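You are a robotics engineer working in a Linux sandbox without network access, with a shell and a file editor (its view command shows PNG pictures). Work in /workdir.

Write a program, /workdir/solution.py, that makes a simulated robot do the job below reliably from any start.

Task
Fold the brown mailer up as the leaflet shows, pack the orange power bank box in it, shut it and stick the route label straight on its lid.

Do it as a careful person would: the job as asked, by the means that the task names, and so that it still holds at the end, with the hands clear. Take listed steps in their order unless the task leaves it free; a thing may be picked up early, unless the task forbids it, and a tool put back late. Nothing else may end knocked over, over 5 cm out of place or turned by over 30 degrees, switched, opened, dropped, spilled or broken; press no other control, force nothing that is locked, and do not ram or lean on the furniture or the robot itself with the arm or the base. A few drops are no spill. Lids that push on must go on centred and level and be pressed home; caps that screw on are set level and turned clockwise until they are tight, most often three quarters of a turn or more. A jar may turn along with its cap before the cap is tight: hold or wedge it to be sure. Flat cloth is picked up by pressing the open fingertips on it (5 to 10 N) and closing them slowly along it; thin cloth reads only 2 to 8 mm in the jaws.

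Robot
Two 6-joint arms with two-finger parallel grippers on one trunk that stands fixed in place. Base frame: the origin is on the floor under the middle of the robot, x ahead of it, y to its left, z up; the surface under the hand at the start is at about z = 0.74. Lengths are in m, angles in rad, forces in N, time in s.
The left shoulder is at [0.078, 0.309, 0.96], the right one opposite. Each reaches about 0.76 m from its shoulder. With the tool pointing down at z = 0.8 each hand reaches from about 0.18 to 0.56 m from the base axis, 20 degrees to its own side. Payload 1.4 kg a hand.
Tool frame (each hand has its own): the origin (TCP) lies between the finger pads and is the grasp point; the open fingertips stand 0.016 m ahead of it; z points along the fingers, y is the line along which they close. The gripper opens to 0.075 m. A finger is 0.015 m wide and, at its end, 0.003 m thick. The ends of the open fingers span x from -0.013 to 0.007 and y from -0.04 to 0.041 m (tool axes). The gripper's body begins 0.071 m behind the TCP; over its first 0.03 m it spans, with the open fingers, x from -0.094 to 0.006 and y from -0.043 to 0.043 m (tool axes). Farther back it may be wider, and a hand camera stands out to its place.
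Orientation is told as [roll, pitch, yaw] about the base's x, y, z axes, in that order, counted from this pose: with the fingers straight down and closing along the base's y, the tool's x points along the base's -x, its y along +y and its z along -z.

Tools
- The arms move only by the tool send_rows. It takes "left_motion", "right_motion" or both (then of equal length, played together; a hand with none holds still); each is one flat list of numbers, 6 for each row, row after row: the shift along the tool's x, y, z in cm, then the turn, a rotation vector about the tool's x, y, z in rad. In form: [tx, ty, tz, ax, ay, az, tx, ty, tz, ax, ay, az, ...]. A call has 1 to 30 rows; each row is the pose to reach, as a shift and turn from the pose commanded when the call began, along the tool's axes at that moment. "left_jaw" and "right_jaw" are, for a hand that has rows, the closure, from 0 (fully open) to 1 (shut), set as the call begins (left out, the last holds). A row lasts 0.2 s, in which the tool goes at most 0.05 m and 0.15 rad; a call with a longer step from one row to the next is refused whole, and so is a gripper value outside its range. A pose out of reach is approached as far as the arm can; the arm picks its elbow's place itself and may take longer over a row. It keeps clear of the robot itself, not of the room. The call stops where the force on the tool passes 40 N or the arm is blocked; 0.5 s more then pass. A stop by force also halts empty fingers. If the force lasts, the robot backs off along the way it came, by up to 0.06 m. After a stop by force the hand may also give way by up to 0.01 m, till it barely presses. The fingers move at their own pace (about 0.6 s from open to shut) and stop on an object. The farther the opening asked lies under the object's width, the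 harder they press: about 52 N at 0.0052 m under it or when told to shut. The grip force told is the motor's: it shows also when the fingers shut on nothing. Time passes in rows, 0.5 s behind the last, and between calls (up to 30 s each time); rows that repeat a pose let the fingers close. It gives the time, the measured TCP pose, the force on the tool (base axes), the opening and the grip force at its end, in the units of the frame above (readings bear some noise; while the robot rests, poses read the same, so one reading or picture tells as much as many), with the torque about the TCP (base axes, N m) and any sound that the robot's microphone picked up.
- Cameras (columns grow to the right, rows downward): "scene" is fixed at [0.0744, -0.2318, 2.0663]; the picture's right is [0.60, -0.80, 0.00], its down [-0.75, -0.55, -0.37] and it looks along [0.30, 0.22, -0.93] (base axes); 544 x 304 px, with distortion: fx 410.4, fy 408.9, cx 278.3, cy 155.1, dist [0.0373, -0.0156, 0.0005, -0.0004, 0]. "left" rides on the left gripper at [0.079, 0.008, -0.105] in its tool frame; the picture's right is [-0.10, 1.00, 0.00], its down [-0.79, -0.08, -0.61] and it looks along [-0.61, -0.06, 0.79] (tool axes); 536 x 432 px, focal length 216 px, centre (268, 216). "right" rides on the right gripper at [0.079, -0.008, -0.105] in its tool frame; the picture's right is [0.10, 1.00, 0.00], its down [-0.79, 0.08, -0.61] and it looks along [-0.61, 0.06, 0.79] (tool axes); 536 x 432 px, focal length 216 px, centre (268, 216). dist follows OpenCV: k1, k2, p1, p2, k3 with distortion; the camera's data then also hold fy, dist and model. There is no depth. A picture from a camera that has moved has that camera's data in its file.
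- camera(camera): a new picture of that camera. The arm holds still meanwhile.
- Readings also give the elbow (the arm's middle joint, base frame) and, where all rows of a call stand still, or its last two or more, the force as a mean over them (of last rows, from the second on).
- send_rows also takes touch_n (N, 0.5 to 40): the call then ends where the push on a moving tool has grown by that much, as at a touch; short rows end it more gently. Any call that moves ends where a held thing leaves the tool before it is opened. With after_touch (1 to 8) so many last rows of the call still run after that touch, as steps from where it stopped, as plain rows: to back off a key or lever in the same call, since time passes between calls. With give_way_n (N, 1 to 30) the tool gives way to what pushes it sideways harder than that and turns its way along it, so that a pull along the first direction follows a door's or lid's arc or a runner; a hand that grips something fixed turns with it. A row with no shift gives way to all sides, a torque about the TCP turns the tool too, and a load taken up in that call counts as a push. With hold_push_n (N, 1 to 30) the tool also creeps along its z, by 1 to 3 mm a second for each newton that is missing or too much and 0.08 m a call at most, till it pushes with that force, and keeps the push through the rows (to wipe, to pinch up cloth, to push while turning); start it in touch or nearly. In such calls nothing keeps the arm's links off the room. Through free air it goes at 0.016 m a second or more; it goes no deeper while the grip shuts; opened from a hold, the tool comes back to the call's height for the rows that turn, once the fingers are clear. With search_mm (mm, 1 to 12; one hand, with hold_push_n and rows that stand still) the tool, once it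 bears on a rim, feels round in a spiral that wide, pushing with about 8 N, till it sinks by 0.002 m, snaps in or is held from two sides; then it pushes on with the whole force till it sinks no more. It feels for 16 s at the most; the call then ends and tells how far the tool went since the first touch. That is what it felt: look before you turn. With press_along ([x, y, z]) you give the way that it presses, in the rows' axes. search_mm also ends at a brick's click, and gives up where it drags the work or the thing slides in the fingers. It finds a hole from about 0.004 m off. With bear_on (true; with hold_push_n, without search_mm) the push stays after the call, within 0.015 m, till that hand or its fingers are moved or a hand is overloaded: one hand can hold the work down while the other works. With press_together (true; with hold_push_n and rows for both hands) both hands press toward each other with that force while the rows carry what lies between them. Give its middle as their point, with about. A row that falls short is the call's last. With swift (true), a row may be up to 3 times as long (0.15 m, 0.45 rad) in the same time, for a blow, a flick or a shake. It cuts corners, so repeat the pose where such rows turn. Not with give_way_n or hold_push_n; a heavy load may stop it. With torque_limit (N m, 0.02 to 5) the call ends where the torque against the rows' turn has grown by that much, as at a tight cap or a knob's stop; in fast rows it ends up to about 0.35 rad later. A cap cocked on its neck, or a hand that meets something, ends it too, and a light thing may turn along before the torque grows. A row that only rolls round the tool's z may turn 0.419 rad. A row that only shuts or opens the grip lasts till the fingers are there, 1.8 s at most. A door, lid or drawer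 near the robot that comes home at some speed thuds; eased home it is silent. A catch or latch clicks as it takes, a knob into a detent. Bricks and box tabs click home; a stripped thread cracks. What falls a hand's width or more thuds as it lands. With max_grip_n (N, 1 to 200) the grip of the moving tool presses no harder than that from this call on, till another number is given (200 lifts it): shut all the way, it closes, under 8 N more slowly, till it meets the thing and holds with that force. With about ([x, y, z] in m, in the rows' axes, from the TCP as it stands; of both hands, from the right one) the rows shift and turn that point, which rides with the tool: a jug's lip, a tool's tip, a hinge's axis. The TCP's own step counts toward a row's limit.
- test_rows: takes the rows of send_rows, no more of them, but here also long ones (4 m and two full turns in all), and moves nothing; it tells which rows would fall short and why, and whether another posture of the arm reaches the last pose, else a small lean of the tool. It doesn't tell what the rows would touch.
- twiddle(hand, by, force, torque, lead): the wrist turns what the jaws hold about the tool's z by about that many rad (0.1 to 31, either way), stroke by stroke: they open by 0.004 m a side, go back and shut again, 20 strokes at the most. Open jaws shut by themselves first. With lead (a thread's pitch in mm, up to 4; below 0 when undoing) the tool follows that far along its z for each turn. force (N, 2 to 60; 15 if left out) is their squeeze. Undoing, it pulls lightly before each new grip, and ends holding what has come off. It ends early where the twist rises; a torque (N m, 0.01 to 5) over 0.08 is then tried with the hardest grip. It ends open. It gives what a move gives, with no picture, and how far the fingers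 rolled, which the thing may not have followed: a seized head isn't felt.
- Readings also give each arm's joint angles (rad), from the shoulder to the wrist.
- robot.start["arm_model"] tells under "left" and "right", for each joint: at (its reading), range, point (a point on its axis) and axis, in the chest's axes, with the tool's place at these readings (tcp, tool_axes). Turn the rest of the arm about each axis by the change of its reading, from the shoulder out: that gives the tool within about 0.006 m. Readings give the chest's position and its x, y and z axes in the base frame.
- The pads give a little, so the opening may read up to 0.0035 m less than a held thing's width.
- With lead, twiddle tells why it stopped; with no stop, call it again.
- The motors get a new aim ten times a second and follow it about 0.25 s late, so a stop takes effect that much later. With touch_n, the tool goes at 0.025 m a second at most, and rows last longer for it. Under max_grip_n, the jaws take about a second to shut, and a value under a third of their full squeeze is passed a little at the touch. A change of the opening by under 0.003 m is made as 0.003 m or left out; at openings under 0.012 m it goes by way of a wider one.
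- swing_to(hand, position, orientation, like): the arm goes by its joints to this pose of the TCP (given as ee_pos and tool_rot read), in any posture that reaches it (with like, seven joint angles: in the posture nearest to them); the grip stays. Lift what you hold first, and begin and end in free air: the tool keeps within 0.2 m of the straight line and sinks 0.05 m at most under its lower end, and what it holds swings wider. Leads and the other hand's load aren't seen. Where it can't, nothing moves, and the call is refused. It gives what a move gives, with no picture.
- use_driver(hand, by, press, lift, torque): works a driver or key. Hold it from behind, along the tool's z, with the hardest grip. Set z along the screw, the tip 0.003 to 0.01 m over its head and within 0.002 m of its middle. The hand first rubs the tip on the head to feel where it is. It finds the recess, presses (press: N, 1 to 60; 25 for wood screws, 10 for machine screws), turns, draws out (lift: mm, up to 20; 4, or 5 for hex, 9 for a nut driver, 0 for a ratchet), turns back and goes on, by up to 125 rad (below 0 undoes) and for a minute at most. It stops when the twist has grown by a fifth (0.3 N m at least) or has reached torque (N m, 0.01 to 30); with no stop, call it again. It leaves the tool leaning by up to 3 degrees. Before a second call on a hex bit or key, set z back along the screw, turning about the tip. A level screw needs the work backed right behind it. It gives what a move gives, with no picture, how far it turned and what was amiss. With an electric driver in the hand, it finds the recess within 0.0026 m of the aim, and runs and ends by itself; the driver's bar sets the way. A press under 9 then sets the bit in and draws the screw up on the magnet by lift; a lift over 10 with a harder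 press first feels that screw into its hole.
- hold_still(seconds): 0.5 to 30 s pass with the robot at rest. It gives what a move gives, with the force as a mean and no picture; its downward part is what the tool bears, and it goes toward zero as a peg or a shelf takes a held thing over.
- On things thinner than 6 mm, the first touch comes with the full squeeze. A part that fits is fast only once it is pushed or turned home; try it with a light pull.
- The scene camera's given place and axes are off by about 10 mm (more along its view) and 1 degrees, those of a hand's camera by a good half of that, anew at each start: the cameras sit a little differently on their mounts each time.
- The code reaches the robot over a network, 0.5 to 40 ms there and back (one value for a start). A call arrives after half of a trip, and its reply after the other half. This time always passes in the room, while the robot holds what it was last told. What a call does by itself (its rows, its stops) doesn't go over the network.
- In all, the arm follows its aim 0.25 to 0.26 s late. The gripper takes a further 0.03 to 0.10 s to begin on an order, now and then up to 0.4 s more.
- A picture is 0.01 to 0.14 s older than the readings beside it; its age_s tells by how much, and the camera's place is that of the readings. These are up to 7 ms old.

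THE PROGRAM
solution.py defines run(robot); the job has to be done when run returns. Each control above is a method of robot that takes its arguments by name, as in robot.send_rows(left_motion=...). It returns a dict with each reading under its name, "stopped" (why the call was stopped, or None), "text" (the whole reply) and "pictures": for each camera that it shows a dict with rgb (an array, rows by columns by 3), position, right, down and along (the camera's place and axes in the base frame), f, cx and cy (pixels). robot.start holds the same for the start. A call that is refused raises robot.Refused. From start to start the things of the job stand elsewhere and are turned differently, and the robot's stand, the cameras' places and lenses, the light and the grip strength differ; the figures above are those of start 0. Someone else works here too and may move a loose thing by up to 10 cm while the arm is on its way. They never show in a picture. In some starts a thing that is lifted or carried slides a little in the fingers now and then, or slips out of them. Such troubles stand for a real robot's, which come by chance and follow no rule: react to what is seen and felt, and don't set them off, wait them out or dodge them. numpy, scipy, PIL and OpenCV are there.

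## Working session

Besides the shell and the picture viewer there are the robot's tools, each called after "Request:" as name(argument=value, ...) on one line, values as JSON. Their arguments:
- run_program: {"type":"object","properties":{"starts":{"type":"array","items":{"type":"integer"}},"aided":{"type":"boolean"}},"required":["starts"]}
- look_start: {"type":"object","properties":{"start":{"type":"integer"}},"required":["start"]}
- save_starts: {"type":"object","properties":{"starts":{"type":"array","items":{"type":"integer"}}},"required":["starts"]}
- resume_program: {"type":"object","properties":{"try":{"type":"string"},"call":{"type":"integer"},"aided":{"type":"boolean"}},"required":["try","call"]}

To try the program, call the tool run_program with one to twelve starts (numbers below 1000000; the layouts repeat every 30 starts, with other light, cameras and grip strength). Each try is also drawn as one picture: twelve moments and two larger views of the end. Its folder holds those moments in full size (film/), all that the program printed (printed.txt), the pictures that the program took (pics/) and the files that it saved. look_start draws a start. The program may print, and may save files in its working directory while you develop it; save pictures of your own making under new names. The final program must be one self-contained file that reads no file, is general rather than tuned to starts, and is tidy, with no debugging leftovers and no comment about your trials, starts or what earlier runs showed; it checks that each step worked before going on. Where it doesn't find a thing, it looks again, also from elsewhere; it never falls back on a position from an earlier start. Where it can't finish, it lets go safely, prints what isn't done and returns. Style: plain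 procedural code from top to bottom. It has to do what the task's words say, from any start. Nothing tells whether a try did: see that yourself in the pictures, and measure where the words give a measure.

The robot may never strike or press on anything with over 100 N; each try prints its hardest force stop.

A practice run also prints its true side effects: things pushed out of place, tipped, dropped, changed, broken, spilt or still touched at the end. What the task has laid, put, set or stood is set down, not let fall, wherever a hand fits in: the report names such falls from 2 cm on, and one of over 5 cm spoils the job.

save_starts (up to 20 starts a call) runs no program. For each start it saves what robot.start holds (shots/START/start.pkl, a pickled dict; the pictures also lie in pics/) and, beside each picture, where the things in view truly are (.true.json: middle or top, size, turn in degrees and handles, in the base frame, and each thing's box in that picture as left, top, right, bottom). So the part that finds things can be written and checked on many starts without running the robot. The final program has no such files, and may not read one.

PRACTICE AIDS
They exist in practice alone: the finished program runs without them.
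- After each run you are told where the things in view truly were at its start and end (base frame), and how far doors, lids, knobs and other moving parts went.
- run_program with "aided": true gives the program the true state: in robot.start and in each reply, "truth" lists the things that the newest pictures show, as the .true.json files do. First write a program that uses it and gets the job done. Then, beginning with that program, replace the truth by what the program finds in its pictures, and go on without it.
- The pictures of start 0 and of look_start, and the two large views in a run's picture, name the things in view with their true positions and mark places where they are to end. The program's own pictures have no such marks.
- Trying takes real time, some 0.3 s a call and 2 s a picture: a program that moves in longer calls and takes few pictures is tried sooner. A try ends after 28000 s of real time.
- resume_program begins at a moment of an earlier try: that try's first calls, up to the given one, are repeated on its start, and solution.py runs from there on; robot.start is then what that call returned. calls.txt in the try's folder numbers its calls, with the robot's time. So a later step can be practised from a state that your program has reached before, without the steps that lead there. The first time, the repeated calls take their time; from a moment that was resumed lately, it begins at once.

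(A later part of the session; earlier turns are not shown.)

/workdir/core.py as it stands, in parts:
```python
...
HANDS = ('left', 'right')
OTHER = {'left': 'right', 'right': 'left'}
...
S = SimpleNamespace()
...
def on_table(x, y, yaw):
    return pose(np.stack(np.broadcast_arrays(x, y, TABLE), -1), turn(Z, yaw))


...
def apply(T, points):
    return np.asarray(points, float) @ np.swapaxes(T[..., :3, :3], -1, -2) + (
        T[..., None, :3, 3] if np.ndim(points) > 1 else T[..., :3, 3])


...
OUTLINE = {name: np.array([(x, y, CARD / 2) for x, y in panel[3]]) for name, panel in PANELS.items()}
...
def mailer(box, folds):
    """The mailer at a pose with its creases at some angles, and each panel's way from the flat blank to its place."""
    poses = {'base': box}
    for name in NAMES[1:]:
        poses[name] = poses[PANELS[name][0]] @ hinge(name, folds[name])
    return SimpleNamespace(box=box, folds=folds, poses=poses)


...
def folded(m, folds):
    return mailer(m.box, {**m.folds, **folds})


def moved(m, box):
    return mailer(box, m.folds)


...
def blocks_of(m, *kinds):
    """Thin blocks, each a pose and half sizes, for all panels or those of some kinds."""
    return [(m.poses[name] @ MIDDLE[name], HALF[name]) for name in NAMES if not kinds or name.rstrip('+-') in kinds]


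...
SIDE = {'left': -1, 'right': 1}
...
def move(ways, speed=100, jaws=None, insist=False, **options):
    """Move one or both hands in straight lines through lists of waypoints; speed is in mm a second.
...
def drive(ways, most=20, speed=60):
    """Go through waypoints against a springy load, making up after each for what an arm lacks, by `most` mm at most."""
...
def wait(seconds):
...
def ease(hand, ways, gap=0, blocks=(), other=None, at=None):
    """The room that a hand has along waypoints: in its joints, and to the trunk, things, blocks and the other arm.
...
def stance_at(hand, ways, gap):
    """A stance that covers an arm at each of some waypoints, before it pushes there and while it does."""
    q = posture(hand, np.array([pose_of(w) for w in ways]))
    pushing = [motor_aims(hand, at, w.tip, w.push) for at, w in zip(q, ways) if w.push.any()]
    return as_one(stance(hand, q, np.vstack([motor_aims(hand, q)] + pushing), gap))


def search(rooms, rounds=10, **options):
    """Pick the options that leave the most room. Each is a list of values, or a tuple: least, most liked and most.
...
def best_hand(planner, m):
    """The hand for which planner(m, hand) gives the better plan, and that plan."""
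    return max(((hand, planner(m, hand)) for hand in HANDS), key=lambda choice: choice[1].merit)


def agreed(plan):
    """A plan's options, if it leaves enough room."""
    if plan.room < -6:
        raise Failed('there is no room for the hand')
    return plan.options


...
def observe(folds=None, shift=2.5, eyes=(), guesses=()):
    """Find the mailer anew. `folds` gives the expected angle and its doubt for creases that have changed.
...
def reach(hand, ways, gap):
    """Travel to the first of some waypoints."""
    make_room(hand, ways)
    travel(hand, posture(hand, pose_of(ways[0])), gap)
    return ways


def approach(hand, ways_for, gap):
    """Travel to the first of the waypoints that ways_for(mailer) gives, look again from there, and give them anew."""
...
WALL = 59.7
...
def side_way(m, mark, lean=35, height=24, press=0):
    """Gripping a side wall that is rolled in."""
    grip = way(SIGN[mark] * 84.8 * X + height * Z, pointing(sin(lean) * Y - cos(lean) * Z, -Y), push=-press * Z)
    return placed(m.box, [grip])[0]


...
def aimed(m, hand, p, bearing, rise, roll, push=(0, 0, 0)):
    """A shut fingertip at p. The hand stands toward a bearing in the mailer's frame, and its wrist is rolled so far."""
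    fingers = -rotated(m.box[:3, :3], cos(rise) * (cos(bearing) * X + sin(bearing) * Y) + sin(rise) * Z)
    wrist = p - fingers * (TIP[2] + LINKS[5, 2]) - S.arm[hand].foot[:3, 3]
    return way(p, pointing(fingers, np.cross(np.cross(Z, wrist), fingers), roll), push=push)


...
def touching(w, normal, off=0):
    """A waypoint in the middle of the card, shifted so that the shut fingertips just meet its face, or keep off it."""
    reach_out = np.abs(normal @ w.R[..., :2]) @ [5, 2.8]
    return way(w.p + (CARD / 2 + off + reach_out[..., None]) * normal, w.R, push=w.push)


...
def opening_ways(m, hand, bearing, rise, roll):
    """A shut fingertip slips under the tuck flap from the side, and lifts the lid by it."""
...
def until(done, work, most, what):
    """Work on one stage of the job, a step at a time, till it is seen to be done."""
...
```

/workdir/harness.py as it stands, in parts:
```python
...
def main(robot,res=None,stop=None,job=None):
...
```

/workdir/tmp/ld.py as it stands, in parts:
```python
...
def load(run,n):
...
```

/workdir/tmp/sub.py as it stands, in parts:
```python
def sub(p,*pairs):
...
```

```bash
cd /workdir; cat src/g_observe.py; cat src/e_room.py; cat solution.py
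```

```text
# ---------------------------------------------------------------- looking round

def looks_at(hand, target, near, far, lowest, highest=85):
    """Random postures, well clear of everything, in which the hand's camera looks at a point from between two distances."""
    random, n = np.random.default_rng(2), 2500
    bearing, rise = random.uniform(0, 360, (n, 1)), random.uniform(lowest, highest, (n, 1))
    out = cos(rise) * (cos(bearing) * X + sin(bearing) * Y) + sin(rise) * Z
    lens = pointing(random.normal(0, 0.1, (n, 3)) - out, X + 0.01 * Y, random.uniform(0, 360, (n, 1))) @ turn(X, -15)
    q = posture(hand, pose(target + out * random.uniform(near, far, (n, 1)), lens) @ inverse(S.arm[hand].mount))
    q = q[(joint_margin(q) > 0.1) & (q[:, 2] > 0.6)]
    return q[clearance(hand, q, OPEN, obstacles() + blocks_of(S.mailer)) > 32]


def park_free_hands():
    for hand in HANDS:
        if not S.arm[hand].busy:
            park(hand)


def find(finder, what):
    """Find a thing in the scene picture; failing that with the free hands parked, and then from their cameras."""
    tours = [(hand, out) for out in (450, 130, 300) for hand in HANDS if not S.arm[hand].busy]
    for camera, out in 2 * [('scene', None)] + tours:
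        if camera != 'scene':
            for q in looks_at(camera, np.array([450, -out * SIDE[camera], TABLE]), 340, 460, 55)[S.failures % 3:][:1]:
                travel(camera, q)
        found = finder(look(camera))
        if found is not None:
            return found
        park_free_hands()
    raise Failed(f'{what} is not to be seen')


def survey():
    """Find everything on the table."""
    for hand in HANDS:
        park(hand, OPEN)
    S.edges = find(find_table, 'the table')
    S.things['leaflet'] = (find(find_leaflet, 'the leaflet') @ LEAFLET_AT, LEAFLET)
    S.things['feeder'] = (find(find_feeder, 'the label feeder') @ FEEDER_AT, FEEDER)
    S.mailer = mailer(find(find_blank, 'the mailer'), FLAT)
    S.things['bank'] = (find(find_bank, 'the power bank box'), BANK)


def find_table_ends():
    """The scene camera may not show the whole length of the table, so let the parked hands look too."""
    for hand in HANDS:
        seen = find_table(look(hand), 2000)
        if seen is not None:
            S.edges[:, 1] = min(S.edges[0, 1], seen[0, 1]), max(S.edges[1, 1], seen[1, 1])


def hidden(eye, points, balls):
    rays = points - eye
    shares = np.clip((balls[0] - eye) @ rays.T / (rays ** 2).sum(1), 0, 1)
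    return (np.linalg.norm(eye + shares[..., None] * rays - balls[0][:, None], axis=-1) < balls[1][:, None]).any(0)


def doubt_left(hand, q, m, spread):
    """How unsure the mailer's pose and creases would still be after a picture from a posture."""
    view, own = view_from(hand, forward(hand, q)), arm_balls(hand, q, S.arm[hand].gap)
    eye, edges = view.T[:3, 3], visible_edges(view, m, slice(None, None, 2))
    seen = ~hidden(eye, edges.points, (own[0][:18], own[1][:18] + 3)) & ~hidden(eye, edges.points, balls_now(OTHER[hand]))
    backed = edges.clear & table_behind(eye, edges.points - eye)
    camera, rates = edge_rates(view, edges, m)
    J = np.c_[rates, camera]
    information = (J.T * seen * np.where(backed, 1, 0.04)) @ J + np.diag(np.r_[spread, spreads(1.3, 0.3)] ** -2.0)
    return np.sqrt(np.diag(np.linalg.inv(information)))[:len(spread)]


def take_best_view(hands, m, doubts, highest=85):
    """Bring one of some hands to where its camera tells most about the creases that are in doubt."""
    spread, names = mailer_spread(2.5, 1, doubts), [name for name in doubts if doubts[name] > 4]
    target = np.mean([(m.poses[name] @ MIDDLE[name])[:3, 3] for name in names], 0)
    wanted = [5 + NAMES.index(name) for name in names]

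    def cost(choice):
        hand, q = choice
        return np.log(1 + doubt_left(hand, q, m, spread)[wanted] ** 2).mean() + 0.12 * np.linalg.norm(q - S.arm[hand].q)

    choices = [(hand, q) for hand in hands if not S.arm[hand].busy
               for q in looks_at(hand, target, 170, 330, 12, highest)[:70 // len(hands)]]
    for hand, q in sorted(choices, key=cost)[:3]:
        try:
            return travel(hand, q)
        except Failed:
            continue


def shows_mailer(hand):
    view = view_from(hand, tool_pose(hand))
    return visible_edges(view, S.mailer, slice(None, None, 2)).clear.sum() > 25 and pixel_size(view, S.mailer.box) < 2


def best_fit(views, m, shift, doubts, guesses):
    spread = mailer_spread(shift, shift / 2.5, doubts)
    fits = [track_mailer(views, folded(m, guess | S.fixed), spread) for guess in ({}, *guesses)]
    if 4 < m.folds['back'] < 33:
        spread = np.maximum(spread, np.r_[spreads([0, 0, 4], [3, 3, 0]), mailer_spread(0, 0, {'back': 4})[6:]])
        fits.append(track_mailer(views, rocked(m, S.rock if S.rock > 3 else m.folds['back']), spread))
    return max(fits, key=lambda fit: fit.score)


def observe(folds=None, shift=2.5, eyes=(), guesses=()):
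    """Find the mailer anew. `folds` gives the expected angle and its doubt for creases that have changed.

    One of the hands in `eyes` first goes to where it sees those creases best. `guesses` are other likely angles.
    """
    folds = {name: (angle, 3) for name, angle in S.mailer.folds.items() if abs(angle) > 3} | (folds or {})
    m = S.mailer = folded(S.mailer, {name: angle for name, (angle, _) in folds.items()} | S.fixed)
    doubts = {name: doubt for name, (_, doubt) in folds.items() if name not in S.fixed}
    for widen in (1, 2, 3):
        if eyes and widen == 3:
            park_free_hands()
        if eyes and widen != 2 and max(doubts.values(), default=0) > 4:
            take_best_view(eyes, m, doubts)
        views = [look('scene')] + [look(hand) for hand in HANDS if shows_mailer(hand)]
        if widen > 1:
            m = moved(m, search_mailer(views[0], m, [(130, 10, 42, 6), (8, 2, 6, 2)])[0])
            doubts |= {name: max(doubts.get(name, 0), 7) for name in ('lid', 'tuck') if name not in S.fixed}
        fit = best_fit(views, m, shift, {name: doubt * widen for name, doubt in doubts.items()}, guesses)
        if fit.count > 60 and fit.misfit < 0.03 * widen:
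            S.mailer, S.rock = folded(levelled(fit.mailer), S.fixed), -np.degrees(fit.mailer.box[2, 1])
            return
    raise Failed('the mailer does not look as expected')


def sprung(folds):
    """Roughly where creases spring back to from some angles."""
    return {name: 0.6 * angle for name, angle in folds.items()}


def make_room(hand, ways):
    """Park the other hand, if it is free and in the way."""
    other = OTHER[hand]
    if not S.arm[other].busy and gap_between(stance_at(hand, ways, OPEN), stance_now(other)) < 32:
        park(other)


def reach(hand, ways, gap):
    """Travel to the first of some waypoints."""
    make_room(hand, ways)
    travel(hand, posture(hand, pose_of(ways[0])), gap)
    return ways


def approach(hand, ways_for, gap):
    """Travel to the first of the waypoints that ways_for(mailer) gives, look again from there, and give them anew."""
    before = reach(hand, ways_for(S.mailer), gap)
    observe()
    ways = ways_for(S.mailer)
    if np.linalg.norm(ways[0].p - before[0].p) > 20:
        raise Failed('the mailer was moved')
    return ways


def grasp(hand, force, least, most):
    """Shut the jaws, and check by their opening that they hold what they should."""
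    set_jaws(hand, 0, force)
    wait(0.5)
    if not least < S.arm[hand].gap < most:
        raise Failed(f'the {hand} hand got no proper grip')
    S.arm[hand].busy = True


def let_go(hand, gap=30, back=50):
    if S.arm[hand].push.any():
        move({hand: [shifted(way_now(hand))]})
    set_jaws(hand, gap, 200)
    S.arm[hand].busy, S.arm[hand].load = False, NO_LOAD
    move({hand: [shifted(way_now(hand), back=back)]}, 80)


def back_off(hand):
    """Let go of what a hand holds, and draw it back. The power bank box is set down first; the label is kept."""
    arm, blocks = S.arm[hand], obstacles() + blocks_of(S.mailer)
    if hand == 'right' and S.label_taken:
        return
    if holds_bank(hand):
        put_bank_back(hand)
    move({hand: [shifted(way_now(hand))]})
    set_jaws(hand, min(OPEN, arm.gap + 20) * (arm.gap > 1), 200)
    arm.busy, arm.load = False, NO_LOAD
    if clearance(hand, arm.q, arm.gap, blocks) < 25:
        retreats = [shifted(way_now(hand), up * Z - SIDE[hand] * out * Y, back) for up, out, back in
                    ((12, 0, 45), (45, 0, 15), (10, 40, 25), (50, 0, 0), (5, 50, 0), (20, 0, 15))]
        q = posture(hand, np.array([pose_of(w) for w in retreats]))
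        own = stance(hand, q, motor_aims(hand, q), arm.gap)
        rooms = np.minimum.reduce([300 * joint_margin(q), gap_to_body(own), gap_between(own, stance_now(OTHER[hand]))])
        retreat = [retreats[np.argmax(np.nan_to_num(rooms, nan=-300).clip(max=4))]]
        if gap_to_blocks(balls_now(OTHER[hand]), blocks) > 15:
            make_room(hand, retreat)
        move({hand: retreat}, 60)


def with_both_hands(action):
    """Do something with each hand; one that cannot tries again after the other."""
    waiting = sorted(HANDS, key=lambda hand: S.arm[hand].busy)
    for _ in range(4):
        if waiting:
            try:
                action(waiting[0])
                del waiting[0]
            except Failed as reason:
                print(f'{action.__name__} went wrong: {reason}')
                waiting.reverse()


def attempt(step, *arguments):
    """Run one step; if it goes wrong, back off and see how things stand.

    A step notes in S.unsure the creases that it has begun to work on, with the angles that they are to take.
    """
    S.last_step, S.failed_step, S.unsure = step, None, {}
    S.tries[step] += 1
    try:
        step(*arguments)
    except Failed as reason:
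        print(f'{step.__name__} went wrong: {reason}')
        S.failed_step, S.failures = step, S.failures + 1
        with_both_hands(back_off)
        take_stock()
        with_both_hands(park)
        take_stock()


def take_stock():
    folds = {name: (S.mailer.folds[name], 6) for name in ('front', 'back', 'lid', 'tuck')}
    folds |= {name: (angle, 16) for name, angle in S.unsure.items()}
    try:
        observe(folds, 10, HANDS, [S.mailer.folds, sprung(S.unsure)])
    except Failed as reason:
        print(reason)
    if 'bank' not in S.things and not S.packed:
        S.things['bank'] = (find(find_bank, 'the power bank box'), BANK)
# ---------------------------------------------------------------- seeing the other things
# Label frame: origin in its middle, y from the end that stands out of the feeder to the other.
# Leaflet frame: origin in the middle of its foot, y toward its back.

BANK = np.array([55, 25, 15.0])
LABEL = np.array([30, 37, 0.0])
FEEDER = np.array([60, 59, 37.5])
FEEDER_AT = pose([0, 46, -37.5])
LEAFLET = np.array([210, 164, 8.0])
LEAFLET_AT = pose([0, 0, 0], turn(X, 56)) @ pose([0, 164, -8])
GRID = np.stack(np.meshgrid(np.arange(100, 1000, 4.0), np.arange(-700, 900, 4.0), [TABLE], indexing='ij'), -1)[:, :, 0]


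def largest_part(mask):
    _, parts, stats, _ = cv2.connectedComponentsWithStats(mask.astype(np.uint8))
    return (parts == 1 + stats[1:, cv2.CC_STAT_AREA].argmax()) if len(stats) > 1 else mask


def seen_steeply(view):
    """Where on the grid a camera looks down steeply enough to tell distances."""
    return unit(view.T[:3, 3] - GRID)[..., 2] > sin(19)


def find_table(view, least=10000):
    """The least and the greatest x and y of the table's top, if a picture shows so many grid points of it."""
    bare = (is_table(sample(view.rgb, project(view, GRID)[0])) & seen_steeply(view)).astype(np.uint8)
    bare = cv2.morphologyEx(bare, cv2.MORPH_OPEN, np.ones((3, 3)))
    bare = largest_part(cv2.dilate(bare, np.ones((1, 61)))) & (bare > 0)
    return np.percentile(GRID[bare][:, :2], [0.3, 99.7], axis=0) if bare.sum() > least else None


def within_table(points):
    """How far points lie inside the table's edges."""
    low, high = S.edges
    return np.minimum(points[..., :2] - low, high - points[..., :2]).min(-1)


def find_leaflet(view):
    def outline(frame):
        points, outward = block_outline(view, frame @ LEAFLET_AT @ pose(8 * Z), LEAFLET * [1, 1, 0], 100)
        low = points[:, 2] < TABLE + 90
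        return points[low], outward[low]

    frame, score = search_outline(view, on_table(720, 80, -90), outline, whiteness(view.rgb) * ~is_card(view.rgb),
                                  is_table(view.rgb), [(300, 15, 24, 4), (16, 4, 4, 1)])
    return frame if score > 0.3 else None


def find_bank(view, near=None):
    """The pose of the power bank box: on the table, or about where it is expected. It may have tipped onto its side.

    Under glare it is as pale as the card, so away from the mailer and the leaflet any warm colour counts.
    """
    taken = cv2.dilate(silhouette(view, S.mailer), np.ones((5, 5)))
    for T, half in [S.things[name] for name in ('leaflet', 'feeder') if name in S.things]:
        cv2.fillConvexPoly(taken, project(view, block_outline(view, T, half + 8)[0])[0].astype(np.int32), 1)
    red, blue = view.rgb[..., 0], view.rgb[..., 2]
    warm = np.clip((red - 1.25 * blue - 20) / 25, 0, 1) * (taken == 0)
    orange = cv2.morphologyEx(np.maximum(orangeness(view.rgb), warm), cv2.MORPH_CLOSE, np.ones((3, 3)))

    def fit(T, stage):
        flat, tipped = (search_outline(view, T, lambda T: block_outline(view, T @ lying, BANK), orange, 1 - orange,
                                       [stage, (6, 2, 8, 2), (2, 0.5, 2, 0.5)])
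                        for lying in (np.eye(4), pose(10 * Z, turn(X, 90))))
        return tipped if tipped[1] > flat[1] + 0.15 else flat

    if near is not None:
        frame, score = fit(near, (24, 4, 18, 6))
        return frame if score > 0.4 else None
    spots = sample(orange, project(view, GRID + 25 * Z)[0]) * seen_steeply(view) * (within_table(GRID) > 10)
    spots, fits = cv2.boxFilter(spots, -1, (21, 21)), []
    for _ in range(3):
        spot = GRID.reshape(-1, 3)[spots.argmax()]
        spots[np.linalg.norm(GRID - spot, axis=-1) < 70] = 0
        fits.append(fit(pose(spot + 15 * Z), (42, 7, 90, 10)))
    frame, score = max(fits, key=lambda found: found[1])
    return frame if score > 0.55 and within_table(frame[:3, 3]) > 0 else None


def find_label(view, near, stages):
    """The label's pose, about where it is expected."""
    light = view.rgb.min(-1) * ~is_card(view.rgb)
    spots = project(view, apply(near, np.random.default_rng(0).uniform(-LABEL, LABEL, (200, 3))))[0]
    white = np.clip((light / max(np.percentile(sample(light, spots), 90), 120) - 0.5) / 0.35, 0, 1)
    frame, score = search_outline(view, near, lambda T: block_outline(view, T, LABEL), white, 1 - white, stages)
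    return frame if score > 0.3 else None


def find_feeder(view):
    """The pose of the label on its feeder."""
    white = whiteness(view.rgb) * ~is_card(view.rgb)
    dark = (view.rgb.max(-1) < 150) & ~is_table(view.rgb) & ~is_card(view.rgb)
    top = project(view, GRID + 75 * Z)[0]
    spot = np.minimum(cv2.boxFilter(sample(white, top), -1, (15, 15)), 1.5 * cv2.boxFilter(
        sample(dark.astype(np.float32), top), -1, (41, 41))) * (within_table(GRID) > 15)
    around = cv2.boxFilter(sample(is_table(view.rgb).astype(np.float32), top), -1, (71, 71))
    near = pose(GRID.reshape(-1, 3)[(spot * around ** 2).argmax()] + 75 * Z, turn(Z, -90))
    near, score = search_outline(view, near, lambda T: block_outline(view, T @ FEEDER_AT, FEEDER), dark,
                                 is_table(view.rgb), [(24, 6, 180, 6), (6, 2, 4, 2)])
    return find_label(view, near, [(21, 3, 9, 3), (3, 1, 3, 1)]) if score > 0.25 else None


def find_blank(view):
    box, score = search_mailer(view, mailer(on_table(420, 80, 0), FLAT), [(270, 15, 180, 6), (12, 4, 4, 1)])
    return box if score > 0.3 else None


import sys
sys.path.insert(0,'/workdir')
import harness, core
from core import *
def run(robot):
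    if robot.start['t'] > 1100:
        def job():
            S.tries[core.shut_lid]=1; S.tries[core.fold_wing]=2; S.failed_step=core.shut_lid
            core.pack_and_shut()
        harness.main(robot,res=('112_start233',691),job=job)
    else:
        def job():
            for h in HANDS: restart_from_readings(h); command_anew(h)
            core.observe({'wing+':(90,8),'wing-':(90,8)},10)
            harness.log('wings',S.mailer.folds['wing+'],S.mailer.folds['wing-'],[harness.D.truth['brown mailer %s lid wing'%s]['now'] for s in ('right','left')])
            S.tries[core.fold_wing]=2
            core.pack_and_shut()
        harness.main(robot,res=('112_start211',554),job=job)
```

```bash
cd /workdir; cat tmp/wings.py | head -40; python tmp/wings.py 2>&1 | tail -30; diff <(cat tmp/src_112/l_lid.py) src/l_lid.py | head -120
```

```text
import glob,pickle,re,sys
sys.path.insert(0,'/workdir')
for d in sorted(glob.glob('/workdir/runs/1[01][0-9]_start*')+glob.glob('/workdir/runs/09[4-9]_start*')):
    try: L=open(d+'/log.txt').read().split('\n')
    except: continue
    idx=[i for i,l in enumerate(L) if l.startswith('==') and 'shut_lid' in l]
    if not idx: continue
    n=int(L[idx[0]].split()[1]); sn=pickle.load(open(d+'/snaps.pkl','rb'))[n]
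    T=sn['truth']; m=sn['S']['mailer']
    txt='\n'.join(L[:idx[0]])
    mx={k:max([int(v) for v in re.findall(r'wi'+re.escape(k)+r'=(-?\d+)',txt)] or [0]) for k in '+-'}
    j=next(i for i in range(idx[0]+1,len(L)) if L[i].startswith(('==','end')))
    seg=[l for l in L[idx[0]:j] if 'drive' in l]
    li=[]; cur=0; tu=0;tus=[]
    for l in seg:
        r=re.search(r' li=(\d+)',l); cur=int(r[1]) if r else cur; li.append(cur)
        r=re.search(r' tu=(\d+)',l); tu=int(r[1]) if r else tu; tus.append(tu)
    print(d.split('/')[-1].ljust(16),' '.join('w%s %d>%.0f est %.0f'%(k,mx[k],T['brown mailer '+s+' lid wing']['now'],m.folds['wing'+k]) for k,s in (('+','right'),('-','left'))),'tu %.0f'%T['brown mailer tuck flap']['now'],'lid',li[2:3],li[-3:],'tuck',tus[-3:],'FAIL' if any('went wrong' in l for l in L[idx[0]:j]) else '')
099_start121     w+ 159>94 est 93 w- 160>95 est 96 tu 64 lid [32] [45, 58, 61] tuck [117, 114, 110] 
099_start123     w+ 150>90 est 91 w- 156>93 est 95 tu 62 lid [32] [48, 57, 62] tuck [115, 112, 106] 
099_start124     w+ 148>88 est 86 w- 164>97 est 99 tu 63 lid [30] [48, 56, 60] tuck [115, 115, 107] 
099_start126     w+ 152>90 est 91 w- 156>93 est 95 tu 64 lid [30] [51, 63, 65] tuck [114, 114, 109] 
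099_start128     w+ 158>94 est 95 w- 154>91 est 93 tu 64 lid [32] [50, 61, 63] tuck [112, 109, 105] 
099_start133     w+ 151>89 est 88 w- 167>99 est 99 tu 63 lid [28] [44, 56, 63] tuck [116, 116, 108] 
099_start136     w+ 155>92 est 91 w- 151>86 est 88 tu 63 lid [27] [49, 62, 63] tuck [116, 116, 112] 
099_start137     w+ 155>92 est 94 w- 156>91 est 91 tu 65 lid [29] [47, 56, 63] tuck [115, 115, 107] 
100_start139     w+ 157>94 est 92 w- 154>91 est 92 tu 63 lid [28] [53, 60, 65] tuck [118, 118, 110] 
100_start144     w+ 147>87 est 88 w- 154>92 est 94 tu 64 lid [27] [52, 56, 65] tuck [114, 114, 105] 
100_start146     w+ 147>87 est 86 w- 153>90 est 90 tu 64 lid [30] [48, 58, 64] tuck [112, 109, 106] 
100_start148     w+ 150>89 est 87 w- 164>98 est 97 tu 63 lid [28] [52, 57, 62] tuck [114, 114, 107] 
100_start149     w+ 146>86 est 84 w- 156>93 est 93 tu 64 lid [27] [46, 54, 63] tuck [116, 115, 107] 
105_start108     w+ 152>90 est 91 w- 156>91 est 92 tu 64 lid [30] [51, 60, 65] tuck [116, 116, 105] 
105_start138     w+ 160>91 est 91 w- 158>93 est 87 tu 64 lid [33] [44, 55, 61] tuck [116, 114, 106] 
105_start145     w+ 156>92 est 94 w- 160>94 est 97 tu 63 lid [32] [44, 56, 59] tuck [118, 116, 108] 
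105_start163     w+ 147>88 est 88 w- 154>90 est 87 tu 64 lid [28] [48, 58, 63] tuck [121, 118, 109] 
105_start186     w+ 152>90 est 91 w- 155>91 est 90 tu 63 lid [29] [51, 58, 68] tuck [115, 115, 107] 
105_start500009  w+ 154>91 est 92 w- 158>94 est 94 tu 63 lid [29] [46, 56, 66] tuck [120, 120, 111] 
106_start103     w+ 150>89 est 91 w- 159>94 est 95 tu 63 lid [29] [50, 60, 64] tuck [118, 115, 106] 
106_start147     w+ 155>92 est 93 w- 158>94 est 97 tu 66 lid [31] [44, 57, 68] tuck [115, 115, 104] 
106_start155     w+ 150>88 est 88 w- 164>96 est 98 tu 64 lid [27] [48, 62, 66] tuck [115, 111, 107] 
106_start170     w+ 159>92 est 92 w- 157>92 est 88 tu 64 lid [30] [46, 58, 62] tuck [120, 116, 110] 
106_start182     w+ 152>90 est 91 w- 160>92 est 92 tu 63 lid [30] [51, 59, 63] tuck [116, 113, 108] 
106_start500010  w+ 161>96 est 96 w- 158>93 est 94 tu 62 lid [32] [48, 55, 65] tuck [117, 117, 107] 
106_start90017   w+ 158>94 est 94 w- 153>91 est 87 tu 66 lid [29] [47, 55, 62] tuck [116, 116, 107] 
112_start211     w+ 153>89 est 88 w- 158>95 est 97 tu 64 lid [30] [52, 62, 62] tuck [106, 106, 106] 
112_start233     w+ 150>89 est 90 w- 161>96 est 96 tu 64 lid [27] [46, 54, 57] tuck [114, 114, 109] FAIL
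112_start255     w+ 155>92 est 93 w- 158>95 est 97 tu 64 lid [28] [48, 59, 62] tuck [114, 114, 107] 
114_start211     w+ 150>87 est 88 w- 93>93 est 93 tu 65 lid [29] [57, 76, 76] tuck [114, 101, 101] 
8,9c8,9
<             (45, 108, 39, 2, 4), (46, 115, 40, 2.8, 4.5), (47, 115, 40, 2.9, 4.5), (54, 115, 40, 3.3, 4.5),
<             (62, 113, 40, 3.6, 4.3), (70, 108, 28, 3.5, 4))
---
>             (45, 108, 39, 2, 4), (46, 115, 40, 2.8, 4.5), (47, 116, 40, 2.9, 4.5), (54, 116, 40, 3.5, 4.5),
>             (62, 114, 40, 4.2, 4.3), (70, 110, 28, 5, 4), (78, 108, 14, 6, 3.5))
34c34
<         angles = mix(m.folds['tuck'] + slant, tuck, share), mix(m.folds['lid'], lid, share)
---
>         angles = mix(m.folds['tuck'] + slant, tuck, share), mix(m.folds['lid'], lid, min(1, 2 * share))
73c73
<         for angle in [(begin + 40) / 2, *np.linspace(40, 155, 6)]]
---
>         for angle in [(begin + 40) / 2, *np.linspace(40, 163, 6)]]
121c121
<     observe(release_tuck(holder, held, last, **holding) | {name: (85, 20)}, 5, HANDS)
---
>     observe(release_tuck(holder, held, last, **holding) | {name: (90, 20)}, 5, HANDS)
124,130c124,127
< def open_lid():
<     """Bend back a lid that has sprung half open, for another try at shutting it."""
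<     mark, plan = max(((mark, plan_tuck(S.mailer, mark)) for mark in SIGN), key=lambda choice: choice[1].merit)
<     hand, holding = OTHER[WORKER[mark]], agreed(plan)
<     hold_tuck(hand, holding)
<     wait(8)
<     observe(release_tuck(hand, S.mailer, True, **holding) | {'lid': (20, 10)}, 10, HANDS)
---
> def loose_wings():
>     """The wings that stand out, or that lean out so far that they might land on top of their walls."""
>     least = 87 + 3 * min(S.tries[shut_lid], 2) if S.tries[fold_wing] < 4 + S.tries[shut_lid] else 70
>     return [mark for mark in SIGN if S.mailer.folds['wing' + mark] < least]
151c148
<             for lid, far, push, off in [(begin, 43, 0, 16), *steps, (80, 47, 4, 0), (90, 50, 8, -2)]]
---
>             for lid, far, push, off in [(begin, 43, 0, 16), *steps, (90, 50, 8, -2)]]
166c163
<               ((m.folds['lid'], m.folds['tuck']), SHUTTING[1][:2], SHUTTING[-2][:2], (90, 90))]
---
>               ((m.folds['lid'], m.folds['tuck']), SHUTTING[1][:2], SHUTTING[-3][:2], (90, 90))]
176c173
<             for i, j, blocks in zip((1, 3, -3), (0, 2, -4), stages)]
---
>             for i, j, blocks in zip((1, 3, -4, -2), (0, 2, -4, -2), stages)]
189c186
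<     following, before = lid_ways(S.mailer, **left), S.mailer.folds
---
>     following, before = lid_ways(S.mailer, **left), {name: S.mailer.folds[name] for name in SHUT}
192,196c189,195
<     drive({'left': following[1:4], 'right': tucking[2:5]}, 14, 40)
<     observe({'lid': (32, 7), 'tuck': (88, 8)}, guesses=[before])
<     if S.mailer.folds['lid'] < 19:
<         raise Failed('the lid has not followed')
<     following, tucking = lid_ways(S.mailer, **left), tuck_in_ways(S.mailer, **right)
---
>     for row, lid, tuck in ((0, 31, 88), (3, 46, 110)):
>         drive({'left': following[row + 1:row + 4], 'right': tucking[row + 2:row + 5]}, 14, 40)
>         observe({'lid': (lid, 7), 'tuck': (tuck, 8)}, 3, guesses=[before, before | {'lid': lid - 8}])
>         if S.mailer.folds['lid'] < lid - 9 or S.mailer.folds['tuck'] < tuck - 17:
>             raise Failed('the lid and its flap have not followed')
>         m = folded(S.mailer, before)
>         following, tucking = lid_ways(m, **left), tuck_in_ways(m, **right)
198,199c197,199
<     drive({'left': following[4:-2], 'right': tucking[5:-1]}, 14, 40)
<     move({'left': following[-2:-1], 'right': tucking[-1:]}, 40)
---
>     drive({'left': following[7:-1], 'right': tucking[8:-1]}, 14, 40)
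>     check_arrival('left', 18)
>     move({'right': tucking[-1:]}, 40)
216a217,248
> def opening_ways(m, hand, bearing, rise, roll):
>     """A shut fingertip slips under the tuck flap from the side, and lifts the lid by it."""
>     F, begin, tuck = crease_frame(m, 'lid'), m.folds['lid'], m.folds['tuck'] - 3
>     steps = [(begin, 125, 14), (begin, 52, 14), *[(lid, 52, 0) for lid in np.linspace(begin - 16, -8, 5)],
>              (18, 52, 12), (18, 125, 12)]
>     return [touching(aimed(m, hand, apply(F, LID * ray(lid) + 34 * ray(lid + tuck) - SIDE[hand] * along * Y),
>                            90 - SIDE[hand] * (90 + bearing), rise, roll), F[:3, :3] @ ray(lid + tuck + 90), off)
>             for lid, along, off in steps]
> 
> 
> def plan_opening(m, hand):
>     def rooms(**k):
>         ways = opening_ways(m, hand, **k)
>         return [ease(hand, ways), ease(hand, ways[:2], 0, blocks_of(m)),
>                 ease(hand, ways[-2:], 0, blocks_of(folded(m, {'lid': 15})))]
>     return search(rooms, 14, bearing=(5, 22, 45), rise=(-8, 0, 14), roll=(-60, 0, 60))
> 
> 
> def open_lid():
>     """Bend back a lid that has sprung half open. Little by little, so that its crease gives and the mailer stays put."""
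>     hand, plan = best_hand(plan_opening, S.mailer)
>     k = agreed(plan)
>     ways = approach(hand, lambda m: opening_ways(m, hand, **k), 0)
>     S.unsure = {'lid': 25}
>     move({hand: ways[:2]}, 60)
>     for w in ways[2:-2]:
>         drive({hand: [w]}, 8, 30)
>         wait(7)
>     move({hand: ways[-2:]}, 50)
>     observe({'lid': (18, 14), 'wing+': (92, 8), 'wing-': (92, 8)}, 10, HANDS, [S.mailer.folds])
> 
> 
225c257
<     planners += [functools.partial(plan_wings, mark=mark) for mark in SIGN if S.mailer.folds['wing' + mark] < 70]
---
>     planners += [functools.partial(plan_wings, mark=mark) for mark in loose_wings()]
234c266
<     if S.mailer.folds['lid'] > 33 and S.packed and S.failed_step != open_lid:
---
>     if S.mailer.folds['lid'] > 28 and S.packed and S.failed_step != open_lid:
244,246c276,277
<     for mark in SIGN:
<         if S.mailer.folds['wing' + mark] <= 70:
<             return attempt(fold_wing, mark)
---
>     if loose_wings():
>         return attempt(fold_wing, loose_wings()[0])
```

```bash
cd /workdir; sed -n 1,75p src/j_sides.py; sed -n 255,282p src/j_sides.py; grep -n "def blocks_of" -B2 -A22 src/*.py
```

```text
# ---------------------------------------------------------------- the ears and the side walls
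# The mailer lies with its front to the robot. Each hand folds the side nearer to it while the other holds the mailer.

WORKER = {'-': 'left', '+': 'right'}
FRONT_HOLD = dict(along=50, side=1, lean=-30)


def hold_way(m, mark, lifted=False):
    """The hand that holds the mailer while a side is folded; lifted, it lets a fingertip in under that side's flap."""
    if mark == '-':
        lift = moved(m, pose(32 * Z) @ m.box)
        return front_way(lift, **FRONT_HOLD, angle=76) if lifted else front_way(m, **FRONT_HOLD, press=4)
    tilt = pose(-90 * X) @ pose([0, 0, 0], turn(Y, -9)) @ pose(90 * X)
    return side_way(moved(m, m.box @ tilt), '-', press=1) if lifted else side_way(m, '-', press=4)


def holder_stance(m, mark):
    return stance_at(OTHER[WORKER[mark]], [hold_way(m, mark)], 6)


def plan_hold(m, mark):
    ways = [shifted(hold_way(m, mark), 50 * Z), hold_way(m, mark), hold_way(m, mark, True)]
    return SimpleNamespace(room=ease(OTHER[WORKER[mark]], ways, 30)[0])


def hold(mark):
    holder = OTHER[WORKER[mark]]
    if S.arm[holder].busy:
        return
    if mark == '-':
        seize(holder, FRONT_HOLD)
        S.mailer = folded(S.mailer, {'front': 90})
    else:
        seize_side(holder, '-')
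    move({holder: [hold_way(S.mailer, mark)]}, 40)


def ears(mark):
    return 'front ear' + mark, 'back ear' + mark


def ear_ways(m, name, rise_out, rise, lean, roll_out, roll):
    """A shut fingertip sweeps an ear round, from where it stands to well past square."""
    wall, out, begin = name[:-5], SIGN[name[-1]] * X, min(m.folds[name], 30)
    root = apply(m.poses[wall], CREASE[name] - 12 * OUTWARD[wall])

    def toward(angle):
        return m.poses[wall][:3, :3] @ (cos(angle) * out + sin(angle) * Z)

    def axes(share):
        height = mix(rise_out, rise, share)
        fingers = tan(lean * share) * OUTWARD[wall] - cos(height) * out - sin(height) * Z
        return m.box[:3, :3] @ pointing(fingers, Z, -out[0] * mix(roll_out, roll, share))

    return [way(root + far * toward(begin) + behind * toward(begin - 90) + up * Z, axes(0))
            for far, behind, up in ((75, 18, 40), (37, 14, 0))] + [
        way(root + 33 * toward(angle) + 6 * toward(angle - 90), axes(np.clip((angle - 30) / 100, 0, 1)),
            push=toward(angle + 90) * angle / 70) for angle in [(begin + 40) / 2, *np.linspace(40, 153, 6)]]


def plan_ear(m, name):
    mark, blocks = name[-1], blocks_of(m, 'lid', 'wing', 'tuck', 'back')
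    return search(lambda **k: [ease(WORKER[mark], ear_ways(m, name, **k), 0, blocks, holder_stance(m, mark)) + 5], 14,
                  rise_out=(42, 52, 65), rise=(40, 55, 70), lean=(-10, 0, 40), roll_out=(-30, 0, 65), roll=(-25, 0, 110))


def straighten_ear(hand, name, k):
    """An ear that is bent backward would push a free wall over and jam on the side flap, so first only straighten it."""
    ways = ear_ways(S.mailer, name, **k)
    move({hand: ways[:3] + [way((ways[2].p + ways[3].p) / 2, ways[3].R)]}, 70)
    wait(5)
    return ear_ways(folded(S.mailer, {name: -15}), name, **k)[1:]


def fold_ear(name):

def press_side(mark):
    """Press on top of a side wall whose tab sits in the slot but has not clicked."""
    hand = WORKER[mark]
    around = blocks_of(S.mailer), stance_now(OTHER[hand])
    k = agreed(search(lambda **k: [ease(hand, top_ways(S.mailer, mark, **k), 30, *around)],
                      rise=(70, 90, 100), lean=(-5, 0, 15), side=[1, -1]))
    ways = approach(hand, lambda m: top_ways(m, mark, **k), 30)
    move({hand: ways}, 40)
    wait(1)
    move({hand: ways[1::-1]})


def loose_ears(mark):
    """The ears that stick out so far that they would hold the outer wall down."""
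    return [name for name in ears(mark) if S.mailer.folds[name] < 77 - 3 * max(0, S.tries[fold_ear] - 6)]


def station_for_side(mark):
    m = folded(S.mailer, {'front': 90})
    eared = dict.fromkeys(ears(mark), 90)
    planners = [lambda m: plan_hold(m, mark), lambda m: plan_roll(folded(m, eared), mark)]
    planners += [functools.partial(plan_ear, name=name) for name in loose_ears(mark)]
    if mark == '-':
        planners.append(lambda m: plan_nudge(folded(m, {**eared, 'back': 80})))
    return station(m, np.array([410, 20, -85] if mark == '-' else [410, 120, -92]), planners)


src/a_geometry.py-207-
src/a_geometry.py-208-
src/a_geometry.py:209:def blocks_of(m, *kinds):
src/a_geometry.py-210-    """Thin blocks, each a pose and half sizes, for all panels or those of some kinds."""
src/a_geometry.py-211-    return [(m.poses[name] @ MIDDLE[name], HALF[name]) for name in NAMES if not kinds or name.rstrip('+-') in kinds]
src/a_geometry.py-212-
src/a_geometry.py-213-
src/a_geometry.py-214-def corners_of(m):
src/a_geometry.py-215-    return np.vstack([apply(m.poses[name], OUTLINE[name]) for name in NAMES])
src/a_geometry.py-216-
src/a_geometry.py-217-
```

```bash
cd /workdir; PYTHONPATH=tmp python - <<'E'
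from sub import sub
sub('l_',
('''def plan_opening(m, hand):
    def rooms(**k):
        ways = opening_ways(m, hand, **k)
        return [ease(hand, ways), ease(hand, ways[:2], 0, blocks_of(m)),
                ease(hand, ways[-2:], 0, blocks_of(folded(m, {'lid': 15})))]
    return search(rooms, 14, bearing=(5, 22, 45), rise=(-8, 0, 14), roll=(-60, 0, 60))
''','''def pinning_ways(m, hand, bearing, rise, roll):
    """A shut fingertip comes in from the side, and presses on the front end of a side wall."""
    return [touching(aimed(m, hand, apply(m.box, [SIDE[hand] * out, -42, WALL + up]), 90 - SIDE[hand] * (90 + bearing),
                           rise, roll, -press * Z), Z) for out, up, press in ((120, 25, 0), (81, 8, 0), (81, -2, 5))]


def plan_opening(m, hand):
    def hook_rooms(**k):
        ways = opening_ways(m, hand, **k)
        return [ease(hand, ways), ease(hand, ways[:2], 0, blocks_of(m)),
                ease(hand, ways[-2:], 0, blocks_of(folded(m, {'lid': 15})))]

    hook = search(hook_rooms, 14, bearing=(5, 22, 45), rise=(-8, 0, 14), roll=(-60, 0, 60))
    around = blocks_of(m), stance_at(hand, opening_ways(m, hand, **hook.options), 0)
    pin = search(lambda **k: [ease(OTHER[hand], pinning_ways(m, OTHER[hand], **k), 0, *around)], 14,
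                 bearing=(0, 15, 45), rise=(12, 20, 35), roll=(-110, 0, 110))
    return SimpleNamespace(room=min(hook.room, pin.room), merit=min(hook.merit, pin.merit),
                           options=(hook.options, pin.options))
'''),
('''    """Bend back a lid that has sprung half open. Little by little, so that its crease gives and the mailer stays put."""
    hand, plan = best_hand(plan_opening, S.mailer)
    k = agreed(plan)
    ways = approach(hand, lambda m: opening_ways(m, hand, **k), 0)
    S.unsure = {'lid': 25}
    move({hand: ways[:2]}, 60)
    for w in ways[2:-2]:
        drive({hand: [w]}, 8, 30)
        wait(7)
    move({hand: ways[-2:]}, 50)
    observe({'lid': (18, 14), 'wing+': (92, 8), 'wing-': (92, 8)}, 10, HANDS, [S.mailer.folds])
''','''    """Bend back a lid that has sprung half open, while the other hand keeps the mailer from tipping."""
    hand, plan = best_hand(plan_opening, S.mailer)
    holder, (hook, pin) = OTHER[hand], agreed(plan)
    reach(holder, pinning_ways(S.mailer, holder, **pin), 0)
    S.arm[holder].busy = True
    ways = approach(hand, lambda m: opening_ways(m, hand, **hook), 0)
    pinning = pinning_ways(S.mailer, holder, **pin)
    S.unsure = {'lid': 20}
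    move({hand: ways[:2], holder: pinning}, 50)
    drive({hand: ways[2:-2]}, 10, 30)
    wait(10)
    move({hand: ways[-2:]}, 50)
    move({holder: pinning[1::-1]}, 50)
    S.arm[holder].busy = False
    observe({'lid': (14, 12), 'tuck': (52, 10), 'wing+': (92, 8), 'wing-': (92, 8)}, 10, HANDS, [S.mailer.folds])
'''),
('''def work_on_lid():
''','''def can_carry(m):
    """Whether the lid and its flaps leave room to grip a side wall."""
    return ease('left', [side_way(m, '-', height=80), side_way(m, '-')], 36, blocks_of(m, 'lid', 'tuck', 'wing'))[0] > 0


def work_on_lid():
'''),
('''    if not S.packed or S.failed_step or S.last_step == open_lid:
''','''    if not S.packed or (S.failed_step or S.last_step == open_lid) and can_carry(S.mailer):
'''))
E
python build.py; cat tmp/ld.py; cat > tmp/t1.py <<'E'
import sys; sys.path.insert(0,'/workdir'); sys.path.insert(0,'/workdir/tmp')
from ld import load
import core
from core import *
load('112_start233',691)
m=S.mailer
print(m.folds)
for h in HANDS:
    p=plan_opening(m,h); print(h,p.room,p.merit,p.options)
for lid in (-15,0,5,10,15,20,25,35):
  for tuck,w in ((0,0),(60,90)):
    mm=folded(m,{'lid':lid,'tuck':tuck,'wing+':w,'wing-':w})
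    print(lid,tuck,w,ease('left', [side_way(mm, '-', height=80), side_way(mm, '-')], 36, blocks_of(mm, 'lid', 'tuck', 'wing')))
print(OUTLINE['wing+'], OUTLINE['tuck'])
E
python tmp/t1.py
```

```text
import sys,pickle,os
os.environ['OMP_NUM_THREADS']='1'
sys.path.insert(0,'/workdir')
import core,harness
from core import *
from harness import I
G={}
def load(run,n):
    d=pickle.load(open(f'/workdir/runs/{run}/snaps.pkl','rb'))[n]
    S.label_taken=None; S.rock=0; S.label_off=False; vars(S).update(d['S']); S.last_step=S.failed_step=None; S.tries=collections.Counter()
    if 'gains' not in d['S']:
        if run not in G: G[run]=harness.gains_of(run)
        S.gains=G[run]
    for h in HANDS:
        S.arm[h].lens.rgb=np.zeros(S.arm[h].lens.rgb,np.float32)
    return d
{'front': 90, 'back': 90, 'lid': np.float64(53.07029913934176), 'tuck': np.float64(59.65378707172161), 'front ear+': 89.5, 'back ear+': 89.5, 'outer+': 89.5, 'top+': 81.5, 'inner+': 98, 'wing+': np.float64(87.95304316639647), 'front ear-': 89.5, 'back ear-': 89.5, 'outer-': 89.5, 'top-': 81.5, 'inner-': 98, 'wing-': np.float64(94.43557056917483)}
left 15.228483379961375 11.234250527396501 ({'bearing': np.float64(9.626326627526856), 'rise': np.float64(7.586913263220628), 'roll': np.float64(-1.380473679947336)}, {'bearing': np.float64(15.0), 'rise': np.float64(20.0), 'roll': np.float64(0.0)})
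right 12.426902761475432 10.696955696803098 ({'bearing': np.float64(20.98197016401084), 'rise': np.float64(5.60457381128499), 'roll': np.float64(-0.9744491784701879)}, {'bearing': np.float64(15.0), 'rise': np.float64(20.0), 'roll': np.float64(0.0)})
-15 0 0 [22.]
-15 60 90 [4.]
0 0 0 [18.]
0 60 90 [-4.]
5 0 0 [7.]
5 60 90 [-4.]
10 0 0 [-4.]
10 60 90 [-4.]
15 0 0 [-9.]
15 60 90 [-4.]
20 0 0 [-4.]
20 60 90 [-10.]
25 0 0 [-12.]
25 60 90 [-13.]
35 0 0 [-5.]
35 60 90 [-7.]
[[ 77. 112.   2.]
 [ 85. 114.   2.]
 [ 94. 119.   2.]
 [103. 125.   2.]
 [112. 134.   2.]
 [120. 145.   2.]
 [127. 156.   2.]
 [127. 186.   2.]
 [ 77. 204.   2.]] [[ 72. 210.   2.]
 [ 72. 243.   2.]
 [ 70. 253.   2.]
 [ 62. 261.   2.]
 [ 50. 264.   2.]
 [-50. 264.   2.]
 [-62. 261.   2.]
 [-70. 253.   2.]
 [-72. 243.   2.]
 [-72. 210.   2.]]
```

```bash
cd /workdir; cat > tmp/t1.py <<'E'
import sys; sys.path.insert(0,'/workdir'); sys.path.insert(0,'/workdir/tmp')
from ld import load
import core
from core import *
load('112_start233',691)
m=S.mailer
for box in ((425,130,-82),(470,130,-82),(400,80,-82),(480,150,-50),(425,200,-100)):
 print(box)
 for lean in (35,45,50,55,60):
  out=[]
  for lid in (-15,0,5,10,15,20):
    mm=moved(folded(m,{'lid':lid,'tuck':60,'wing+':90,'wing-':90}),on_table(*box))
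    out.append(ease('left', [side_way(mm, '-', lean,height=80), side_way(mm, '-',lean)], 36, blocks_of(mm, 'lid', 'tuck', 'wing'))[0].round())
  print(lean,out)
E
python tmp/t1.py; grep -n "side_way" src/*.py
```

```text
(425, 130, -82)
35 [np.float64(4.0), np.float64(-4.0), np.float64(-4.0), np.float64(-4.0), np.float64(-4.0), np.float64(-10.0)]
45 [np.float64(17.0), np.float64(1.0), np.float64(-2.0), np.float64(-3.0), np.float64(-5.0), np.float64(-2.0)]
50 [np.float64(21.0), np.float64(4.0), np.float64(5.0), np.float64(0.0), np.float64(-2.0), np.float64(-1.0)]
55 [np.float64(20.0), np.float64(12.0), np.float64(6.0), np.float64(9.0), np.float64(1.0), np.float64(-3.0)]
60 [np.float64(7.0), np.float64(7.0), np.float64(7.0), np.float64(6.0), np.float64(5.0), np.float64(-3.0)]
(470, 130, -82)
35 [np.float64(4.0), np.float64(-4.0), np.float64(-4.0), np.float64(-4.0), np.float64(-4.0), np.float64(-10.0)]
45 [np.float64(17.0), np.float64(1.0), np.float64(-2.0), np.float64(-3.0), np.float64(-5.0), np.float64(-2.0)]
50 [np.float64(21.0), np.float64(4.0), np.float64(5.0), np.float64(0.0), np.float64(-2.0), np.float64(-1.0)]
55 [np.float64(20.0), np.float64(12.0), np.float64(6.0), np.float64(9.0), np.float64(1.0), np.float64(-3.0)]
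60 [np.float64(7.0), np.float64(7.0), np.float64(7.0), np.float64(6.0), np.float64(5.0), np.float64(-3.0)]
(400, 80, -82)
35 [np.float64(4.0), np.float64(-4.0), np.float64(-4.0), np.float64(-4.0), np.float64(-4.0), np.float64(-10.0)]
45 [np.float64(17.0), np.float64(1.0), np.float64(-2.0), np.float64(-3.0), np.float64(-5.0), np.float64(-2.0)]
50 [np.float64(21.0), np.float64(4.0), np.float64(5.0), np.float64(0.0), np.float64(-2.0), np.float64(-1.0)]
55 [np.float64(20.0), np.float64(12.0), np.float64(6.0), np.float64(9.0), np.float64(1.0), np.float64(-3.0)]
60 [np.float64(7.0), np.float64(7.0), np.float64(7.0), np.float64(6.0), np.float64(5.0), np.float64(-3.0)]
(480, 150, -50)
35 [np.float64(4.0), np.float64(-4.0), np.float64(-4.0), np.float64(-4.0), np.float64(-4.0), np.float64(-10.0)]
45 [np.float64(17.0), np.float64(1.0), np.float64(-2.0), np.float64(-3.0), np.float64(-5.0), np.float64(-2.0)]
50 [np.float64(21.0), np.float64(4.0), np.float64(5.0), np.float64(0.0), np.float64(-2.0), np.float64(-1.0)]
55 [np.float64(20.0), np.float64(12.0), np.float64(6.0), np.float64(9.0), np.float64(1.0), np.float64(-3.0)]
60 [np.float64(7.0), np.float64(7.0), np.float64(7.0), np.float64(6.0), np.float64(5.0), np.float64(-3.0)]
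(425, 200, -100)
35 [np.float64(4.0), np.float64(-4.0), np.float64(-4.0), np.float64(-4.0), np.float64(-4.0), np.float64(-10.0)]
45 [np.float64(17.0), np.float64(1.0), np.float64(-2.0), np.float64(-3.0), np.float64(-5.0), np.float64(-2.0)]
50 [np.float64(21.0), np.float64(4.0), np.float64(5.0), np.float64(0.0), np.float64(-2.0), np.float64(-1.0)]
55 [np.float64(20.0), np.float64(12.0), np.float64(6.0), np.float64(9.0), np.float64(1.0), np.float64(-3.0)]
60 [np.float64(7.0), np.float64(7.0), np.float64(7.0), np.float64(6.0), np.float64(5.0), np.float64(-3.0)]
src/h_carry.py:78:def side_way(m, mark, lean=35, height=24, press=0):
src/h_carry.py:85:    move({hand: approach(hand, lambda m: [side_way(m, mark, height=80), side_way(m, mark)], 36)}, 60)
src/j_sides.py:14:    return side_way(moved(m, m.box @ tilt), '-', press=1) if lifted else side_way(m, '-', press=4)
src/l_lid.py:281:    return ease('left', [side_way(m, '-', height=80), side_way(m, '-')], 36, blocks_of(m, 'lid', 'tuck', 'wing'))[0] > 0
```

```bash
cd /workdir; PYTHONPATH=tmp python - <<'E'
from sub import sub
sub('h_',
('''def side_way(m, mark, lean=35, height=24, press=0):
    """Gripping a side wall that is rolled in."""
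''','''def side_way(m, mark, height=24, press=0):
    """Gripping a side wall that is rolled in. The hand leans away from the lid, and further if its flap hangs over."""
    lean = 35 if m.folds['tuck'] < 30 else 56
'''))
E
python build.py; cat > solution.py <<'E'
import sys
sys.path.insert(0,'/workdir')
import harness, core
from core import *
def run(robot):
    def job():
        S.tries[core.shut_lid]=1; S.tries[core.fold_wing]=2; S.failed_step=core.shut_lid
        core.until(lambda: 'lid' in S.fixed, core.work_on_lid, 7, 'the mailer is not packed and shut')
    harness.main(robot,res=('112_start233',691),job=job)
E
```

```text
(no output)
```

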